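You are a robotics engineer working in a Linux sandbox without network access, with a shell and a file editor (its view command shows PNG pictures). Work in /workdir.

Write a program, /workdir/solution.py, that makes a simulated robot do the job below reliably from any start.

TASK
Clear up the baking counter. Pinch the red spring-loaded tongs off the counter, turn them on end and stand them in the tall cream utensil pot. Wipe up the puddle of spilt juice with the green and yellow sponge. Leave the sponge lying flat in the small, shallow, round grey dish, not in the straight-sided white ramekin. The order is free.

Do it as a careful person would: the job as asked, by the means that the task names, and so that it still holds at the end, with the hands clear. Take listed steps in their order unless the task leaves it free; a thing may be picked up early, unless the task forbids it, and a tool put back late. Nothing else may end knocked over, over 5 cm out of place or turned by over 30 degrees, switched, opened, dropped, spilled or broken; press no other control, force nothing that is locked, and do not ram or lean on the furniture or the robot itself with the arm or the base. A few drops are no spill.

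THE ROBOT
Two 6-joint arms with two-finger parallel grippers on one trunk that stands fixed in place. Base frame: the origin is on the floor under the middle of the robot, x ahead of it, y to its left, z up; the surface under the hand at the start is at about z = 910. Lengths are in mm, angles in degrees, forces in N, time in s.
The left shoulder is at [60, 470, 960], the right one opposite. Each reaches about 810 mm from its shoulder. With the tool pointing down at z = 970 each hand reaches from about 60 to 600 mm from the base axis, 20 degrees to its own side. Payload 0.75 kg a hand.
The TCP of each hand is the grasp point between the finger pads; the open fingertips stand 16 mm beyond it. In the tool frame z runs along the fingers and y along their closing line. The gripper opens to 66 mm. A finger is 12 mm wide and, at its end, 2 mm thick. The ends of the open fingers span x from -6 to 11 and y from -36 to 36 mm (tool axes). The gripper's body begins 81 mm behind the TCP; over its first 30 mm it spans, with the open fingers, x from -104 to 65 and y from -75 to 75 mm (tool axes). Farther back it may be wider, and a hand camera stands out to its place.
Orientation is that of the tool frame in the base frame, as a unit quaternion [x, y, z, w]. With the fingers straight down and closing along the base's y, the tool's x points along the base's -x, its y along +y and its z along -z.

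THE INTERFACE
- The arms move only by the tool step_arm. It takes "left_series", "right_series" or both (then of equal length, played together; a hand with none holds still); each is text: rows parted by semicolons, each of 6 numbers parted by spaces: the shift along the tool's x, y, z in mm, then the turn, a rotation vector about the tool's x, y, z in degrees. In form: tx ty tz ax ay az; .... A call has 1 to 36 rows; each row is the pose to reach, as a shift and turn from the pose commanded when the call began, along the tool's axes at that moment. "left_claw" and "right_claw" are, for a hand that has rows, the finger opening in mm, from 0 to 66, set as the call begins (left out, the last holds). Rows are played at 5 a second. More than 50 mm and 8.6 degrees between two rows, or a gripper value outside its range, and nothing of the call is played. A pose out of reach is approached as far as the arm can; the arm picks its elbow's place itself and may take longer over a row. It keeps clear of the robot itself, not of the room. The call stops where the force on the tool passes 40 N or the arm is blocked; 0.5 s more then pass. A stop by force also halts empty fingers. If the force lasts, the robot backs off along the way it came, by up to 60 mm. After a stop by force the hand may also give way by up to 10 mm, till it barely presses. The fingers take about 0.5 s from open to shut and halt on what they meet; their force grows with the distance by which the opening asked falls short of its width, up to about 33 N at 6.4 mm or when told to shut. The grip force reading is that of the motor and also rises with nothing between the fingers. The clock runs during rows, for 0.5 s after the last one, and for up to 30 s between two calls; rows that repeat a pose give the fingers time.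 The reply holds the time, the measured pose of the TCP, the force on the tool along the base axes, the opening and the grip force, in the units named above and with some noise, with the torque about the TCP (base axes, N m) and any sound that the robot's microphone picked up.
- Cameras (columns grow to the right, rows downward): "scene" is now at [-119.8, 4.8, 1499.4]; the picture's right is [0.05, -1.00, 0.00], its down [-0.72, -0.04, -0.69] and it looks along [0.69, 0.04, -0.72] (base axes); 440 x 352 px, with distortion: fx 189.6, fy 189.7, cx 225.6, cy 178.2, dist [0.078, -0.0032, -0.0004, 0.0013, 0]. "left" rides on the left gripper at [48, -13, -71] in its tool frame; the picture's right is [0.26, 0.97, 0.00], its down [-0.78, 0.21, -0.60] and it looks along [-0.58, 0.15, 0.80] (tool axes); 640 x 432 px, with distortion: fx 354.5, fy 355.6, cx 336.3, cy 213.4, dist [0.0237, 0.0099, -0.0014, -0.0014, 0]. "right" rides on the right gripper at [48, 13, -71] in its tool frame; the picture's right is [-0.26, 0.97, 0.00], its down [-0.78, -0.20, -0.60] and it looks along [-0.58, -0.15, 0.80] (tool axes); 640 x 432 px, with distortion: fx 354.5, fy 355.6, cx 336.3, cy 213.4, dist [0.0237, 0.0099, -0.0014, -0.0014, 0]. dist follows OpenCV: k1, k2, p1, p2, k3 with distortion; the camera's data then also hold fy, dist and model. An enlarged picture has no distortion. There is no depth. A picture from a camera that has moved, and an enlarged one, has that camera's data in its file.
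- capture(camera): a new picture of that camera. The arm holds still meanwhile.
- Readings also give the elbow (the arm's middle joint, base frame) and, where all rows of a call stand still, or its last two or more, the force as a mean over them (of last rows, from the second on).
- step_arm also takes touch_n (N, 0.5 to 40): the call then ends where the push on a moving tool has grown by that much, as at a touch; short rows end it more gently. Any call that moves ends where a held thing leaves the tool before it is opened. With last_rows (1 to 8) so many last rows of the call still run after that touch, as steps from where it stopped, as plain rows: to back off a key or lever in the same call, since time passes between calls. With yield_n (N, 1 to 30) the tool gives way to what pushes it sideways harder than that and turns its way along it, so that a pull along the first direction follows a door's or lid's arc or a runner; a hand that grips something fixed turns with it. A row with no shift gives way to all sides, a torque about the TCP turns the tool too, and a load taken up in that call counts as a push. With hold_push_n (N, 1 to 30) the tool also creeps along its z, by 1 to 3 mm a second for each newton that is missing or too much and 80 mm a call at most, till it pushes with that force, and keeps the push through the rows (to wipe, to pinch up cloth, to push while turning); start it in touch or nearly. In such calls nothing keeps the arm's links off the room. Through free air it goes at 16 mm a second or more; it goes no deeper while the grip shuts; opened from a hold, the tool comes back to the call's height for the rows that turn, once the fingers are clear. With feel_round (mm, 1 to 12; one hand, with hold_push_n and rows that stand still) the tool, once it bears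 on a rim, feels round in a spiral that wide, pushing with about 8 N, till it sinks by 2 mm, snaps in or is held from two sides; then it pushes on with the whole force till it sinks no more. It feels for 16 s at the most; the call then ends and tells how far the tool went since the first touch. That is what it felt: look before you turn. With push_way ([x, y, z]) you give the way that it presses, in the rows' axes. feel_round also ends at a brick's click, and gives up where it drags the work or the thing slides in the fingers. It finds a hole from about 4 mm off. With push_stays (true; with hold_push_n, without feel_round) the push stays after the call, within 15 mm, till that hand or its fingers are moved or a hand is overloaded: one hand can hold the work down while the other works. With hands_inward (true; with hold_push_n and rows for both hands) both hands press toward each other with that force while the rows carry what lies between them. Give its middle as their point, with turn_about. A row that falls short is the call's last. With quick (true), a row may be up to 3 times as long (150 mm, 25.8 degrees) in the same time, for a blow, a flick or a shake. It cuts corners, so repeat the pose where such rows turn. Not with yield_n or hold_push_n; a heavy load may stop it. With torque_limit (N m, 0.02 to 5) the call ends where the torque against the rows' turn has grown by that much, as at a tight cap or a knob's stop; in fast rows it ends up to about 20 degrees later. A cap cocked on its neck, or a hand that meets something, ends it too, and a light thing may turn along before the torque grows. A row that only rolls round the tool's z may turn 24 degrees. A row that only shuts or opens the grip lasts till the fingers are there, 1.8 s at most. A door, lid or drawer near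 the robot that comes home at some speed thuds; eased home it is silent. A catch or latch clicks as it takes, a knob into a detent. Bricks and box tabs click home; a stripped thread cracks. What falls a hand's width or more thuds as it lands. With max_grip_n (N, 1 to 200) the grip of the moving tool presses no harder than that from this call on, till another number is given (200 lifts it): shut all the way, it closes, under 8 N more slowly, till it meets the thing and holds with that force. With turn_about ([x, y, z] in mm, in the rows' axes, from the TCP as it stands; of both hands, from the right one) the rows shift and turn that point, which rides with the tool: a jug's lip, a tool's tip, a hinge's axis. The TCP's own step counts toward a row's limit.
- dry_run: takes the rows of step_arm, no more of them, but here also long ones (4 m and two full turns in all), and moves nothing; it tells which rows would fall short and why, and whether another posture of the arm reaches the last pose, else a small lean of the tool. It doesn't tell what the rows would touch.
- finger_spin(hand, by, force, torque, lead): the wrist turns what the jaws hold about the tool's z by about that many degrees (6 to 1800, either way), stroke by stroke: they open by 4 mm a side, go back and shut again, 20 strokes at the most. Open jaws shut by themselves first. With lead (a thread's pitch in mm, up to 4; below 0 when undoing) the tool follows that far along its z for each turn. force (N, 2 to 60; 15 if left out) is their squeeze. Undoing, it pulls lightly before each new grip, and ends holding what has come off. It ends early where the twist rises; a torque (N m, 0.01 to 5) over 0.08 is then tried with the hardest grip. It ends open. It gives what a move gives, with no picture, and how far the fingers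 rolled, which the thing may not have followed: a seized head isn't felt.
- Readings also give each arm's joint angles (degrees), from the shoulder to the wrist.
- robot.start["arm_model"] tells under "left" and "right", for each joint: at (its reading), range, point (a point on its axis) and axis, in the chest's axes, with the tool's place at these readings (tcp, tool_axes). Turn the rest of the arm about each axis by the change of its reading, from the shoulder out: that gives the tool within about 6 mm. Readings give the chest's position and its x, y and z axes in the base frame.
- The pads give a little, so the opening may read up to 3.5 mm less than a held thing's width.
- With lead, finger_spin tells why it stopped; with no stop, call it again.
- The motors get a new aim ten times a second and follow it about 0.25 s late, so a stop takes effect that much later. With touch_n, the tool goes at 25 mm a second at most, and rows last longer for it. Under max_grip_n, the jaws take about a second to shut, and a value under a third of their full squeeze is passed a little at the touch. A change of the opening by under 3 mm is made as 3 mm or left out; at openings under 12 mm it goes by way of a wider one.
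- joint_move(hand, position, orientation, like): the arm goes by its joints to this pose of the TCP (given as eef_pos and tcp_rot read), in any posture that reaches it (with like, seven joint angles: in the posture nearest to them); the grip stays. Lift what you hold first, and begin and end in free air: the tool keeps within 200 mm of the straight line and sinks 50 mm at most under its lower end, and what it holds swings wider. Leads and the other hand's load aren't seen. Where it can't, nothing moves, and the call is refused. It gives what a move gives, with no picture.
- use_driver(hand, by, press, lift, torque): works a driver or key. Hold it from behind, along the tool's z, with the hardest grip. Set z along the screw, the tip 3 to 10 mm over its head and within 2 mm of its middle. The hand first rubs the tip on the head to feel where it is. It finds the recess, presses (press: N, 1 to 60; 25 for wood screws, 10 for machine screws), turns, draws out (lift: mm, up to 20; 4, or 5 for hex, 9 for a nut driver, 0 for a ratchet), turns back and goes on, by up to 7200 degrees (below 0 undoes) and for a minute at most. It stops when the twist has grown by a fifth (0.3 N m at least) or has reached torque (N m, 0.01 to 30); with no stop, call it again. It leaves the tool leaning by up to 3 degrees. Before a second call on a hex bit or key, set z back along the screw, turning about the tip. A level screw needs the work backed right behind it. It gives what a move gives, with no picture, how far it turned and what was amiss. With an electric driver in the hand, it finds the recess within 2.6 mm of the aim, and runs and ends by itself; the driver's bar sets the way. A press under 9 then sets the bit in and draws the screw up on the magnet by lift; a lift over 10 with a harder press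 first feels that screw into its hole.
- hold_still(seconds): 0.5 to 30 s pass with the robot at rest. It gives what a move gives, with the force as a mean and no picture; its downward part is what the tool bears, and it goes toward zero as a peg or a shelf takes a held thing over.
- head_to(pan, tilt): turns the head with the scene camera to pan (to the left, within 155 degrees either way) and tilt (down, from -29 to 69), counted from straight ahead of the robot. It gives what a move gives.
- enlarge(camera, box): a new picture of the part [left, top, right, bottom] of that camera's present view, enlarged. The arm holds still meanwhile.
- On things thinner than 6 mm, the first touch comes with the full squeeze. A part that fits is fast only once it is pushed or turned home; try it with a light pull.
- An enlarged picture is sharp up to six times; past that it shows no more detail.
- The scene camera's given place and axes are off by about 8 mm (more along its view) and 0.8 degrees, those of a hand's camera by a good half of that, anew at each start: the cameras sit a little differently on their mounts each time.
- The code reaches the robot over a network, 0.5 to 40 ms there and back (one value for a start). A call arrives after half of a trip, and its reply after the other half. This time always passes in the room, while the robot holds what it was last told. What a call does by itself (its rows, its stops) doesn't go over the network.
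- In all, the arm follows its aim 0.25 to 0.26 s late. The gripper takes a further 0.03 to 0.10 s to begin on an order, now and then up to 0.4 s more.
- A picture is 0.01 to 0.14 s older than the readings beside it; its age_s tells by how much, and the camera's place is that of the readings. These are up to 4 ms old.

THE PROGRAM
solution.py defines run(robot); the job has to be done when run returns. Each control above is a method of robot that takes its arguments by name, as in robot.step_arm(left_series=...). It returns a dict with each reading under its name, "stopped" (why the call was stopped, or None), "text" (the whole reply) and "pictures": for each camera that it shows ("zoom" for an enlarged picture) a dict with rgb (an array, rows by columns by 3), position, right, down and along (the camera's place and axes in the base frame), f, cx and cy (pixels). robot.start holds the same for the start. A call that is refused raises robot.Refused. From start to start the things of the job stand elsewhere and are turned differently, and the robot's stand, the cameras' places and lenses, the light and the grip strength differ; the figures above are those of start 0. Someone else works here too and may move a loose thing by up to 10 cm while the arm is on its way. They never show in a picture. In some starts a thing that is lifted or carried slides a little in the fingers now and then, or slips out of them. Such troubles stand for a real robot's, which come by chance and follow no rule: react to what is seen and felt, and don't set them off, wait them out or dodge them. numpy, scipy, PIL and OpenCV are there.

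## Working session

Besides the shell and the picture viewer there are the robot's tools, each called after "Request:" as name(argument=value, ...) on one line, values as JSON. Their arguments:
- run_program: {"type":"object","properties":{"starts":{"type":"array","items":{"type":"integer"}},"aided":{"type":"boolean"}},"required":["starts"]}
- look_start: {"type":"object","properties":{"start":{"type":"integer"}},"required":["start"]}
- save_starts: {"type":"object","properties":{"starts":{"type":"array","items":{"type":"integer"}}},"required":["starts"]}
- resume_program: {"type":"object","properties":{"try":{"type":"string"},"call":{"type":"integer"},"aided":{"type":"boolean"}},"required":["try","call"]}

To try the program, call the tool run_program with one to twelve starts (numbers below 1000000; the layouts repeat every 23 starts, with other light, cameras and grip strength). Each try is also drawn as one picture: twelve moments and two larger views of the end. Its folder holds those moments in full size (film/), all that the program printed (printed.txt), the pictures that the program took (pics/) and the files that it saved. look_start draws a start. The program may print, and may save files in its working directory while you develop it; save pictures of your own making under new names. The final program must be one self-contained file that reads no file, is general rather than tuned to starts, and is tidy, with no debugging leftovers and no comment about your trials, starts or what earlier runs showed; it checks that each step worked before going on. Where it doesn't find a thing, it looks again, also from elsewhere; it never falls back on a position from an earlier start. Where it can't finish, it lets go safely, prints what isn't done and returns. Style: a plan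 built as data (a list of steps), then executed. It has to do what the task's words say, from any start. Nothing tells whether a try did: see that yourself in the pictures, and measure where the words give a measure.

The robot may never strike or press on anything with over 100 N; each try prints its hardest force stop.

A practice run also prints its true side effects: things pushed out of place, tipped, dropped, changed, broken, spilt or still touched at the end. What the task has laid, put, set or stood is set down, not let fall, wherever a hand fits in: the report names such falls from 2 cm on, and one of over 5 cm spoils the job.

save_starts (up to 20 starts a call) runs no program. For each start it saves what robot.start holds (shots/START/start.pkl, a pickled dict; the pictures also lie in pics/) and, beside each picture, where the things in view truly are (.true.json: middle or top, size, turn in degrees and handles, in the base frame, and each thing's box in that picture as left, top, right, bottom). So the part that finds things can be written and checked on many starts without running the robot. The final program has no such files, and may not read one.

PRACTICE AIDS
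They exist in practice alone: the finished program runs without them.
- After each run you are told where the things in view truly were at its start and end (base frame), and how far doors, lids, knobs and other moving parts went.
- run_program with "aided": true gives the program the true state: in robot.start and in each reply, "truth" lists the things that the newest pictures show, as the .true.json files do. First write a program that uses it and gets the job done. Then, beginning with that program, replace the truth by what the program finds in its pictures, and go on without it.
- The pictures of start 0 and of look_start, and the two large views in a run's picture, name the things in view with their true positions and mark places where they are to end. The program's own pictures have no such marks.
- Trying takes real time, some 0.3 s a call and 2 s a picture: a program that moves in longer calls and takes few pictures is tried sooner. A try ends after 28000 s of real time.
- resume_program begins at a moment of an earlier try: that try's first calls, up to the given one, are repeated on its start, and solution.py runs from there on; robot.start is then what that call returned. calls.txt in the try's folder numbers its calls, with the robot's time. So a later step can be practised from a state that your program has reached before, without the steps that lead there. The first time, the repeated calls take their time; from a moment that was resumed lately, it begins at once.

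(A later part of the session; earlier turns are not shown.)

Request:
run_program(starts=[104,109], aided=true)

```text
start 104: the program ran to its end; ended at 126 s after 104 calls; force stops 0; side effects: none; picture: runs/052_start104/film.png
truly, at the start (base frame, mm): tongs middle [310.0, 276.0, 924.0], turned 41.0 degrees; utensil pot middle [343.0, -12.0, 975.0], turned -3.0 degrees; sponge middle [470.0, -151.0, 926.0]; soap dish middle [446.0, -268.0, 926.0], turned -174.0 degrees; egg steamer lid middle [426.0, -630.0, 1024.0], turned to -0.0 degrees (shut 0.0, open 95.0); egg steamer switch middle [327.0, -618.0, 937.0], turned to 0.0 degrees (shut 0.0, open 16.0); egg steamer middle [431.0, -630.0, 949.0], turned -90.0 degrees; orange half middle [575.0, -425.0, 931.0], turned -90.0 degrees; stand mixer beater middle [660.0, 450.0, 1041.0], turned to 0.0 degrees (shut 0.0, open 180.0); mixer bowl middle [660.0, 432.0, 1026.0], turned -90.0 degrees; orange half middle [595.0, -345.0, 931.0], turned -90.0 degrees; flat plate middle [605.0, -390.0, 912.0], turned -90.0 degrees; juice glass middle [630.0, -560.0, 953.0], turned -90.0 degrees; orange half middle [650.0, -400.0, 931.0], turned -90.0 degrees; egg middle [568.0, -212.0, 934.0], turned -176.0 degrees; stand mixer head middle [741.0, 450.0, 1196.0], turned to -0.0 degrees (shut 0.0, open 50.0)
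truly, at the end (base frame, mm): tongs middle [325.0, -8.0, 1049.0], turned -168.0 degrees; utensil pot middle [343.0, -12.0, 975.0], turned -3.0 degrees; sponge middle [449.0, -264.0, 958.0]; soap dish middle [446.0, -268.0, 926.0], turned -174.0 degrees; egg steamer switch middle [327.0, -618.0, 937.0], turned to 0.0 degrees (shut 0.0, open 16.0); egg steamer lid middle [426.0, -630.0, 1024.0], turned to -0.0 degrees (shut 0.0, open 95.0); egg steamer middle [431.0, -630.0, 949.0], turned -90.0 degrees; orange half middle [575.0, -425.0, 931.0], turned -90.0 degrees; orange half middle [595.0, -345.0, 931.0], turned -90.0 degrees; flat plate middle [605.0, -390.0, 912.0], turned -90.0 degrees; stand mixer beater middle [660.0, 450.0, 1041.0], turned to 0.0 degrees (shut 0.0, open 180.0); egg middle [568.0, -212.0, 934.0], turned -176.0 degrees; mixer bowl middle [660.0, 432.0, 1026.0], turned -90.0 degrees; orange half middle [650.0, -400.0, 931.0], turned -90.0 degrees; scone ring drawer middle [457.0, -290.0, 755.0], slid to 0.0 (shut 0.0, open 359.0); egg middle [567.0, -155.0, 934.0], turned 147.0 degrees
truly, parts that move: egg steamer lid turns from 0 (shut) to 95 (open) degrees: -0 at the start, -0 to -0 on the way, -0 at the end; egg steamer switch turns from 0 (shut) to 16 (open) degrees: 0 at the start, 0 to 0 on the way, 0 at the end; stand mixer beater turns from 0 (shut) to 180 (open) degrees: 0 at the start, 0 to 0 on the way, 0 at the end; stand mixer head turns from 0 (shut) to 50 (open) degrees: -0 at the start, -0 to -0 on the way, -0 at the end; scone ring drawer slides from 0 (shut) to 359 (open) mm: 0 at the start, 0 to 0 on the way, 0 at the end; kitchen scale tare button slides from 0 (shut) to 2 (open) mm: -0 at the start, -0 to -0 on the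 way, -0 at the end; utensil drawer slides from 0 (shut) to 359 (open) mm: 0 at the start, 0 to 0 on the way, 0 at the end

start 109: the program ran to its end; ended at 132 s after 101 calls; force stops 0; side effects: none; picture: runs/052_start109/film.png
truly, at the start (base frame, mm): tongs middle [353.0, 172.0, 925.0], turned 88.0 degrees; utensil pot middle [449.0, -34.0, 975.0], turned 178.0 degrees; sponge middle [494.0, -198.0, 926.0]; soap dish middle [420.0, -434.0, 926.0], turned 62.0 degrees; egg steamer lid middle [476.0, -680.0, 1024.0], turned to -0.0 degrees (shut 0.0, open 95.0); egg steamer switch middle [377.0, -668.0, 937.0], turned to 0.0 degrees (shut 0.0, open 16.0); egg steamer middle [481.0, -680.0, 949.0], turned -90.0 degrees; orange half middle [625.0, -475.0, 931.0], turned -90.0 degrees; orange half middle [645.0, -395.0, 931.0], turned -90.0 degrees; stand mixer beater middle [710.0, 400.0, 1041.0], turned to 0.0 degrees (shut 0.0, open 180.0); flat plate middle [655.0, -440.0, 912.0], turned -90.0 degrees; mixer bowl middle [710.0, 382.0, 1026.0], turned -90.0 degrees; egg middle [618.0, -262.0, 934.0], turned -176.0 degrees
truly, at the end (base frame, mm): tongs middle [430.0, -33.0, 1049.0], turned 45.0 degrees; utensil pot middle [449.0, -34.0, 975.0], turned 178.0 degrees; sponge middle [423.0, -435.0, 958.0]; soap dish middle [420.0, -434.0, 926.0], turned 62.0 degrees; egg steamer switch middle [377.0, -668.0, 937.0], turned to 0.0 degrees (shut 0.0, open 16.0); egg steamer lid middle [476.0, -680.0, 1024.0], turned to -0.0 degrees (shut 0.0, open 95.0); egg steamer middle [481.0, -680.0, 949.0], turned -90.0 degrees; orange half middle [625.0, -475.0, 931.0], turned -90.0 degrees; egg middle [618.0, -262.0, 934.0],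 turned -176.0 degrees; orange half middle [645.0, -395.0, 931.0], turned -90.0 degrees; flat plate middle [655.0, -440.0, 912.0], turned -90.0 degrees; stand mixer beater middle [710.0, 400.0, 1041.0], turned to 0.0 degrees (shut 0.0, open 180.0); egg middle [617.0, -205.0, 934.0], turned 147.0 degrees; mixer bowl middle [710.0, 382.0, 1026.0], turned -90.0 degrees
truly, parts that move: egg steamer lid turns from 0 (shut) to 95 (open) degrees: -0 at the start, -0 to -0 on the way, -0 at the end; egg steamer switch turns from 0 (shut) to 16 (open) degrees: 0 at the start, 0 to 0 on the way, 0 at the end; stand mixer beater turns from 0 (shut) to 180 (open) degrees: 0 at the start, 0 to 0 on the way, 0 at the end; scone ring drawer slides from 0 (shut) to 359 (open) mm: 0 at the start, 0 to 0 on the way, 0 at the end; kitchen scale tare button slides from 0 (shut) to 2 (open) mm: -0 at the start, -0 to -0 on the way, -0 at the end; tea towel drawer slides from 0 (shut) to 359 (open) mm: 0 at the start, 0 to 0 on the way, 0 at the end; utensil drawer slides from 0 (shut) to 359 (open) mm: 0 at the start, 0 to 0 on the way, 0 at the end
```

```bash
cd /workdir && ls runs | tail -2; for d in runs/052_*; do echo "## $d"; grep -h '=====\|Could not\|truth egg dish\|truth utensil\|truth flat\|sponge plan\|wipe heading\|standing\|sponge in dish\|sound\|heard' $d/printed.txt | sed 's/ 0 None .*//; s/\.0//g; s/truth //; s/===== //' | cut -c1-90 | tr -s ' ' | tr '\n' '|'; echo; done
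```

```text
052_start104
052_start109
## runs/052_start104
look over the counter| #2 utensil pot [343, -12, 975] -3| #2 flat plate [605, -390, 912] -90|pick up the sponge|sponge plan (180, 15, 1)| #9 egg dish [585, -181, 921] -90|wipe up the juice|wipe heading 90 cut 0 body gap 21.95024867798365|wipe heading 90 cut 0 body gap 21.93826805931694|lay the sponge in the dish|sponge in dish [-4.1 2.7]|pinch the tongs|turn the tongs on end|standing 0 (90, 0)|standing 0 (90, 0)|stand the tongs in the pot|clear the hands and check the work|
## runs/052_start109
look over the counter| #2 utensil pot [449, -34, 975] 178| #2 flat plate [655, -440, 912] -90|pick up the sponge|sponge plan (180, 0, 1)| #9 egg dish [635, -231, 921] -90|wipe up the juice|wipe heading 90 cut 0 body gap 26.119491076942097|wipe heading 90 cut 0 body gap 26.21823233049379|lay the sponge in the dish|sponge in dish [0.9 2.8]|pinch the tongs|turn the tongs on end|standing 0.1 (90, 0)|stand the tongs in the pot|clear the hands and check the work|
```

```bash
cd /workdir && bash dev/build.sh final && grep -c 'note(' solution.py; awk 'length>120' solution.py | wc -l; python3 -m py_compile solution.py && wc -l solution.py && cat dev/build.sh
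```

```text
0
0
1559 solution.py
#!/bin/bash
cd /workdir
if [ "$1" = final ]; then cat src/a_head.py src/b_vision.py src/c_arm.py src/d_job.py | grep -v '^ *note(' > solution.py
else cat src/a_head.py src/b_vision.py src/c_arm.py src/d_job.py src/z_dev.py > solution.py; fi
python3 -m py_compile solution.py
```

```bash
cd /workdir && sed -n 1,420p solution.py
```

```text
"""Clears up the baking counter: wipes up the juice, lays the sponge in the dish, stands the tongs in the pot.

The head camera maps the counter. The grain of the counter in that map tells where a hand's camera truly is, and the
fingertips in its picture tell how it sits on the gripper. All places are in the map's frame, in mm and degrees.
"""
from collections import Counter
from copy import copy
from dataclasses import dataclass
from functools import cache, cached_property
from itertools import product
from typing import Callable

import cv2
import numpy as np
from scipy import ndimage
from scipy.optimize import least_squares
from scipy.spatial.transform import Rotation

COUNTER = 910.0
WORK_X, WORK_Y = (170, 660), (-580, 620)
X, Y, Z = np.eye(3)


class Trouble(Exception):
    """A step did not work."""


# ---------------------------------------------------------------- geometry

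def shift(x=0.0, y=0.0, z=0.0):
    pose = np.eye(4)
    pose[:3, 3] = x, y, z
    return pose


def turn(axis, degrees):
    pose = np.eye(4)
    pose[:3, :3] = cv2.Rodrigues(np.radians(degrees) * np.asarray(axis, float))[0]
    return pose


def frame(position, rotation):
    pose = shift(*position)
    pose[:3, :3] = rotation.as_matrix()
    return pose


def inverse(pose):
    return np.linalg.inv(pose)


def raised(pose, height):
    return shift(z=height) @ pose


def carry(pose, points):
    return np.asarray(points, float) @ pose[:3, :3].T + pose[:3, 3]


def offset(start, end):
    """The shift and the turn (a rotation vector) from one pose to another, along the base axes."""
    rotation = Rotation.from_matrix(end[:3, :3] @ start[:3, :3].T)
    return np.r_[end[:3, 3] - start[:3, 3], rotation.as_rotvec(degrees=True)]


def nudged(pose, change):
    """The pose, shifted and turned about its own origin by an offset."""
    result = pose.copy()
    result[:3, :3] = cv2.Rodrigues(np.radians(change[3:]))[0] @ pose[:3, :3]
    result[:3, 3] += change[:3]
    return result


def length(vectors):
    return np.linalg.norm(vectors, axis=-1)


def apart(start, end):
    return length(offset(start, end) * [1, 1, 1, 3, 3, 3])


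def twist(start, end):
    return length(offset(start, end)[3:])


def line(start, end, mm=20, degrees=6):
    """Poses on the straight way from one pose to another, that far apart at most."""
    step = offset(start, end)
    count = int(max(length(step[:3]) / mm, length(step[3:]) / degrees)) + 1
    return [nudged(start, step * share) for share in np.linspace(0, 1, count + 1)[1:]]


def heading_of(pose):
    return np.degrees(np.arctan2(pose[1, 0], pose[0, 0]))


def on_counter(spot):
    """The frame of a thing that stands at (x, y, heading)."""
    return shift(spot[0], spot[1], COUNTER) @ turn(Z, spot[2])


def placed(spots, points):
    """A thing's points in the base frame, for each of many spots."""
    spots = np.atleast_2d(spots)
    cos, sin = np.cos(np.radians(spots[:, 2:])), np.sin(np.radians(spots[:, 2:]))
    x, y, z = points.T
    return np.stack([spots[:, :1] + cos * x - sin * y, spots[:, 1:2] + sin * x + cos * y, COUNTER + z + 0 * cos], -1)


def grid(*axes):
    return np.stack(np.meshgrid(*axes, indexing="ij"), -1).astype(float)


def search(score, start, stages):
    """Coarse-to-fine grid search; a stage is (reach, step) for each parameter. Gives the best and its score."""
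    best = np.asarray(start, float)
    for stage in stages:
        steps = [np.arange(-reach, reach + step / 2, step) for reach, step in stage]
        trials = best + grid(*steps).reshape(-1, len(best))
        scores = np.concatenate([score(part) for part in np.array_split(trials, len(trials) // 4000 + 1)])
        best = trials[scores.argmax()]
    return best, scores.max()


def ramp(values, low, high):
    return np.clip((values - low) / (high - low), 0, 1)


def ring(radius, height, count=40):
    angles = np.linspace(0, 2 * np.pi, count, endpoint=False)
    return np.c_[radius * np.cos(angles), radius * np.sin(angles), np.full(count, height)]


def slab(long, wide, heights, corner):
    """Points round a box with rounded upright edges."""
    rims = np.vstack([ring(corner, height, 16) @ turn(Z, 11.25)[:3, :3] for height in heights])
    return rims + np.sign(rims) * [long / 2 - corner, wide / 2 - corner, 0]


# ---------------------------------------------------------------- pictures

def at_pixels(layer, pixels):
    return cv2.remap(layer, pixels.astype(np.float32), None, cv2.INTER_LINEAR)


class View:
    """A picture as a pinhole camera takes it, with its colours measured against that of the counter."""

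    def __init__(self, picture):
        axes = np.column_stack([picture[name] for name in ("right", "down", "along")])
        self.pose = frame(picture["position"], Rotation.from_matrix(axes))
        self.lens = np.array([[picture["f"], 0, picture["cx"]],
                              [0, picture.get("fy", picture["f"]), picture["cy"]], [0, 0, 1.0]])
        self.rgb = np.ascontiguousarray(picture["rgb"], np.float32)
        self.seen = np.ones(self.rgb.shape[:2], np.float32)
        if "dist" in picture:
            bend = np.asarray(picture["dist"], float)
            self.rgb, self.seen = cv2.undistort(self.rgb, self.lens, bend), cv2.undistort(self.seen, self.lens, bend)
        self.white = None

    @property
    def eye(self):
        return self.pose[:3, 3]

    def pixels(self, points):
        local = (points - self.eye) @ self.pose[:3, :3]
        depth = local[..., 2:]
        pixels = local[..., :2] / np.maximum(depth, 1) * np.diag(self.lens)[:2] + self.lens[:2, 2]
        return np.where(depth > 1, np.clip(pixels, -9999, 9999), -9999)

    def rays(self, pixels):
        local = (np.asarray(pixels, float) - self.lens[:2, 2]) / np.diag(self.lens)[:2]
        return local @ self.pose[:3, :2].T + self.pose[:3, 2]

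    def on_level(self, pixels, height):
        """Where the pixels' rays meet the level that high over the counter."""
        rays = self.rays(pixels)
        return self.eye + rays * (COUNTER + height - self.eye[2]) / np.minimum(rays[..., 2:], -1e-3)

    def sample(self, layer, points):
        """A layer of the picture at a two-dimensional array of points; zero outside the picture."""
        return at_pixels(layer, self.pixels(points))

    def shows(self, points):
        return self.sample(self.seen, points) > 0.99

    def hide(self, points, spare=4):
        """Takes the silhouette of a convex body out of what the picture shows."""
        pixels = self.pixels(points)
        pixels = pixels[pixels[:, 0] > -9999].astype(np.int32)
        if len(pixels):
            hull = cv2.convexHull(pixels)
            cv2.fillConvexPoly(self.seen, hull, 0)
            cv2.polylines(self.seen, [hull], True, 0, 2 * spare)

    def hide_balls(self, balls):
        depths = (balls[:, :3] - self.eye) @ self.pose[:3, 2]
        for pixel, depth, radius in zip(self.pixels(balls[:, :3]), depths, balls[:, 3]):
            if depth > 2 * radius:
                cv2.circle(self.seen, pixel.astype(int).tolist(), int(self.lens[0, 0] * radius / depth) + 2, 0, -1)

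    def without(self, mask):
        view = copy(self)
        view.seen = self.seen * (cv2.dilate(mask.astype(np.uint8), np.ones((7, 7), np.uint8)) == 0)
        return view

    def balance(self, points, otherwise=None):
        """Takes the colour at these points of the counter as the picture's reference."""
        colours = self.sample(self.rgb, points)[self.shows(points)]
        self.white = np.median(colours, 0) if len(colours) > 30 or otherwise is None else otherwise

    @cached_property
    def tones(self):
        """Redness, yellowness and brightness, all zero on the bare counter."""
        logs = np.log((cv2.GaussianBlur(self.rgb, (0, 0), 0.7) + 4) / (self.white + 4)).astype(np.float32)
        return logs[..., 0] - logs[..., 1], logs[..., 1] - logs[..., 2], logs.mean(2)

    @cached_property
    def red(self):
        redness, yellowness, _ = self.tones
        return np.minimum(ramp(redness, 0.15, 0.4), ramp(redness - yellowness, 0.25, 0.55)) * self.seen

    @cached_property
    def spongy(self):
        redness, yellowness, _ = self.tones
        return np.minimum(ramp(-redness, 0.04, 0.22), ramp(yellowness - redness, 0.22, 0.48))

    @cached_property
    def yellow(self):
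        redness, yellowness, _ = self.tones
        return np.minimum(ramp(yellowness, 0.45, 0.75), ramp(-redness, -0.16, -0.04))

    @cached_property
    def juicy(self):
        redness, yellowness, brightness = self.tones
        return np.min([ramp(yellowness, 0.05, 0.19), ramp(-yellowness, -0.7, -0.5), ramp(brightness, 0.02, 0.2),
                       ramp(redness, -0.06, 0.02), ramp(-redness, -0.35, -0.25)], 0)

    @cached_property
    def grey(self):
        redness, yellowness, brightness = self.tones
        return (-redness - yellowness) / 0.25 * ramp(brightness, -0.6, -0.2) * (1 - self.spongy)

    @cached_property
    def cream(self):
        redness, _, brightness = self.tones
        return (np.maximum(brightness, 0) / 0.9 - redness / 0.4) * (1 - self.spongy)


def stitched(views):
    """One view from several enlarged pictures that a camera took from the same place."""
    focus = max(view.lens[0, 0] for view in views)
    corners = np.vstack([(np.array([[0, 0], view.seen.shape[::-1]]) - view.lens[:2, 2]) * focus / view.lens[0, 0]
                         for view in views])
    low, size = corners.min(0), np.ptp(corners, axis=0).astype(int)
    whole = View(dict(zip(("right", "down", "along"), views[0].pose[:3, :3].T), position=views[0].eye, f=focus,
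                      cx=-low[0], cy=-low[1], rgb=np.zeros((size[1], size[0], 3))))
    whole.seen[:] = 0
    for view in views:
        warp = whole.lens @ inverse(view.lens)
        part = cv2.warpPerspective(cv2.erode(view.seen, np.ones((5, 5)), borderValue=0), warp, tuple(size)) > 0.99
        whole.rgb[part] = cv2.warpPerspective(view.rgb, warp, tuple(size), flags=cv2.INTER_CUBIC)[part].clip(0)
        whole.seen[part] = 1
    return whole


class CounterMap:
    """The grain of the counter, seen from above at a millimetre a cell."""

    cells = grid(np.arange(*WORK_X), np.arange(*WORK_Y), [COUNTER])[:, :, 0]

    def __init__(self, view):
        self.grain, self.bare = self.grain_in(view, self.cells)

    @staticmethod
    def grain_in(view, cells):
        redness, yellowness, brightness = (cv2.blur(view.sample(tone, cells), (3, 3)) for tone in view.tones)
        shown = view.shows(cells)
        bare = (abs(redness) < 0.17) & (abs(yellowness) < 0.2) & (brightness > -0.8) & (brightness < 0.55)
        bare = cv2.morphologyEx(bare.astype(np.uint8), cv2.MORPH_CLOSE, np.ones((5, 5), np.uint8)) & shown
        bare = cv2.erode(bare, np.ones((7, 7), np.uint8)).astype(np.float32)
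        shade = np.log(view.sample(view.rgb, cells).sum(2) + 12) * bare
        fine, coarse = (cv2.GaussianBlur(shade, (0, 0), blur) / (cv2.GaussianBlur(bare, (0, 0), blur) + 1e-4)
                        for blur in (1.2, 7))
        return np.clip(fine - coarse, -0.15, 0.15) * bare, bare

    def bare_points(self):
        return self.cells[::10, ::10][self.bare[::10, ::10] > 0][None]

    def clutter(self, view):
        """Posts for whatever else the view shows at the back of the counter, the taller the farther inside it."""
        covered = ((self.bare == 0) & view.shows(self.cells) & (self.cells[..., 0] > 350)).astype(np.uint8)
        for operation, size in ((cv2.MORPH_OPEN, 15), (cv2.MORPH_CLOSE, 31)):
            covered = cv2.morphologyEx(covered, operation, np.ones((size, size), np.uint8))
        depths = ndimage.distance_transform_edt(covered)[::-20, ::20]
        cells = self.cells[::-20, ::20][depths > 6]
        return np.c_[cells[:, :2], np.full(len(cells), 12), 20 + 2 * depths[depths > 6]]

    def matches(self, view, half, reach):
        """Pairs of counter points: where the view puts a patch of grain, and where the map has it."""
        grain, bare = self.grain_in(view, self.cells)
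        full = cv2.blur(bare, (2 * half, 2 * half))[half:-half:half, half:-half:half] > 0.65
        pairs = []
        for row, column in (np.argwhere(full) + 1) * half:
            top, left = max(row - half - reach, 0), max(column - half - reach, 0)
            window = self.grain[top:row + half + reach, left:column + half + reach]
            patch = grain[row - half:row + half, column - half:column + half]
            fit = cv2.matchTemplate(window, patch, cv2.TM_CCOEFF_NORMED)
            i, j = np.unravel_index(fit.argmax(), fit.shape)
            if fit[i, j] > 0.4 and 0 < i < fit.shape[0] - 1 and 0 < j < fit.shape[1] - 1:
                flanks = fit[i - 1:i + 2, j], fit[i, j - 1:j + 2]
                peak = [(a - c) / (2 * (a - 2 * b + c) - 1e-9) for a, b, c in flanks]
                moved = np.array([top + i + half - row, left + j + half - column]) + peak
                pairs.append([self.cells[row, column], self.cells[row, column] + [*moved, 0]])
        return np.array(pairs).reshape(-1, 2, 3)

    def locate(self, view):
        """Corrects the view's pose by the grain that it shows. Tells whether that worked."""
        given, change = view.pose, np.zeros(6)
        for half, reach in ((22, 40), (16, 12), (14, 5)):
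            pairs = self.matches(view, half, reach)
            if len(pairs) >= 8:
                flat = np.ascontiguousarray(pairs[..., :2].swapaxes(0, 1))
                pairs = pairs[cv2.estimateAffine2D(*flat, ransacReprojThreshold=4)[1].ravel() > 0]
            if len(pairs) < 8:
                view.pose = given
                return False
            pixels = view.pixels(pairs[:, 0])

            def misfit(trial):
                view.pose = nudged(given, trial)
                return np.r_[(view.on_level(pixels, 0) - pairs[:, 1])[:, :2].ravel(), trial / [8, 8, 8, 2, 2, 2]]

            change = least_squares(misfit, change, loss="soft_l1").x
            errors = length(misfit(change)[:-6].reshape(-1, 2))
        if np.sum(errors < 1.5) < 14 or length(change[:3]) > 50 or length(change[3:]) > 12:
            view.pose = given
        return view.pose is not given


# ---------------------------------------------------------------- finding things

SPONGE_LONG, SPONGE_WIDE, SPONGE_HIGH = 95.0, 64.0, 32.0
POT_RADIUS, POT_HIGH, POT_FLOOR = 55.0, 130.0, 5.0
DISH_RADIUS, DISH_HIGH = 45.0, 31.0
TONGS_LONG, TONGS_HIGH = 264.0, 30.0

SPONGE_BODY = slab(SPONGE_LONG, SPONGE_WIDE, (2, SPONGE_HIGH), 7)
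POT_BODY = np.vstack([ring(POT_RADIUS - 3, 2), ring(POT_RADIUS, POT_HIGH)])
DISH_BODY = np.vstack([ring(24, 0), ring(38, 13), ring(DISH_RADIUS, DISH_HIGH)])


def outline(view, body, spot, count=72):
    """Points along the silhouette of a convex body and level normals that point out of it, in the body's frame."""
    eye = carry(inverse(on_counter(spot)), view.eye)
    shadow = (eye + (body - eye) * eye[2] / np.maximum(eye[2] - body[:, 2:], 5))[:, :2].astype(np.float32)
    order = cv2.convexHull(shadow, returnPoints=False).ravel()
    order = np.r_[order, order[0]]
    sides = np.diff(shadow[order], axis=0)
    run = np.r_[0, np.cumsum(length(np.diff(body[order], axis=0)))]
    at = (np.arange(count) + 0.5) * run[-1] / count
    points = np.column_stack([np.interp(at, run, values) for values in body[order].T])
    along = sides[np.searchsorted(run, at) - 1]
    return points, np.c_[along[:, 1], -along[:, 0], np.zeros(count)] / length(along)[:, None]


def contrast(view, layer, points, normals, width):
    """Scores spots by how much stronger the layer is just inside an outline than just outside it."""
    def score(spots):
        inner, outer = placed(spots, points - width * normals), placed(spots, points + width * normals)
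        step = np.clip(view.sample(layer, inner) - view.sample(layer, outer), -1, 1)
        return np.mean(step * view.shows(inner) * view.shows(outer), 1)
    return score


def snap(view, layer, body, spot, reach):
    """Fits a body's outline to the nearest edges of a layer. Gives the spot and the share of what shows that fits."""
    points, normals = outline(view, body, spot)
    steps = np.linspace(-reach, reach, 33)
    probes = carry(on_counter(spot), points[:, None] + steps[:, None] * normals[:, None])
    fall = -ndimage.gaussian_filter1d(view.sample(layer, probes), 1.5, axis=1, order=1, mode="nearest")
    strongest = np.maximum(fall - 0.5 * fall.max(1, keepdims=True), 0)
    shown = view.shows(probes).all(1)
    found = shown & (fall.max(1) * 32 / reach > 0.3)
    if found.sum() < 10:
        return spot, 0.0
    edges = (strongest @ steps)[found] / strongest.sum(1)[found]
    points, normals = points[found], normals[found]
    lever = np.radians(points[:, 0] * normals[:, 1] - points[:, 1] * normals[:, 0])
    effect = np.c_[normals[:, :2], lever, np.ones(len(lever))]
    fit = least_squares(lambda x: np.r_[effect @ x - edges, x * [0.1, 0.1, 0.1, 1]], np.zeros(4), loss="soft_l1",
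                        f_scale=0.5)
    share = np.sum(abs(fit.fun[:-4]) < 2.5) / max(shown.sum(), len(shown) / 2)
    return np.r_[carry(on_counter(spot), [*fit.x[:2], 0])[:2], spot[2] + fit.x[2]], share


def fit_body(view, layer, body, seeds, spread, headings):
    """The spot near one of the seeds where a body's silhouette shows best, and the share of it that shows."""
    stage = [(spread, 5), (spread, 5), headings]
    coarse = [search(contrast(view, layer, *outline(view, body, seed, 40), 5), seed, [stage]) for seed in seeds]
    fits = []
    for spot, _ in sorted(coarse, key=lambda found: -found[1])[:3]:
        for reach in (8, 5, 4):
            spot, share = snap(view, layer, body, spot, reach)
        fits.append((spot, share))
    return max(fits, key=lambda found: found[1], default=(None, 0.0))


def blobs(view, layer, height, least, join=1):
    """The patches of a layer over the work area, as points on a level; largest first."""
    cells = grid(np.arange(WORK_X[0] - 60, WORK_X[1], 2), np.arange(*WORK_Y, 2), [COUNTER + height])[:, :, 0]
    mask = (view.sample(layer, cells) > 0.5) & view.shows(cells)
    labels, count = ndimage.label(cv2.dilate(mask.astype(np.uint8), np.ones((join, join), np.uint8)))
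    areas = 4 * np.bincount(labels[mask], minlength=count + 1)
    return [cells[mask & (labels == label)][:, :2] for label in np.argsort(-areas)[:6] if areas[label] >= least]


def round_seeds(view, height):
    seeds = grid(np.arange(WORK_X[0] + 70, WORK_X[1], 60), np.arange(WORK_Y[0] + 50, WORK_Y[1], 60), [0]).reshape(-1, 3)
    return seeds[view.shows(placed(seeds, np.array([[0, 0, height]])))[:, 0]]
```

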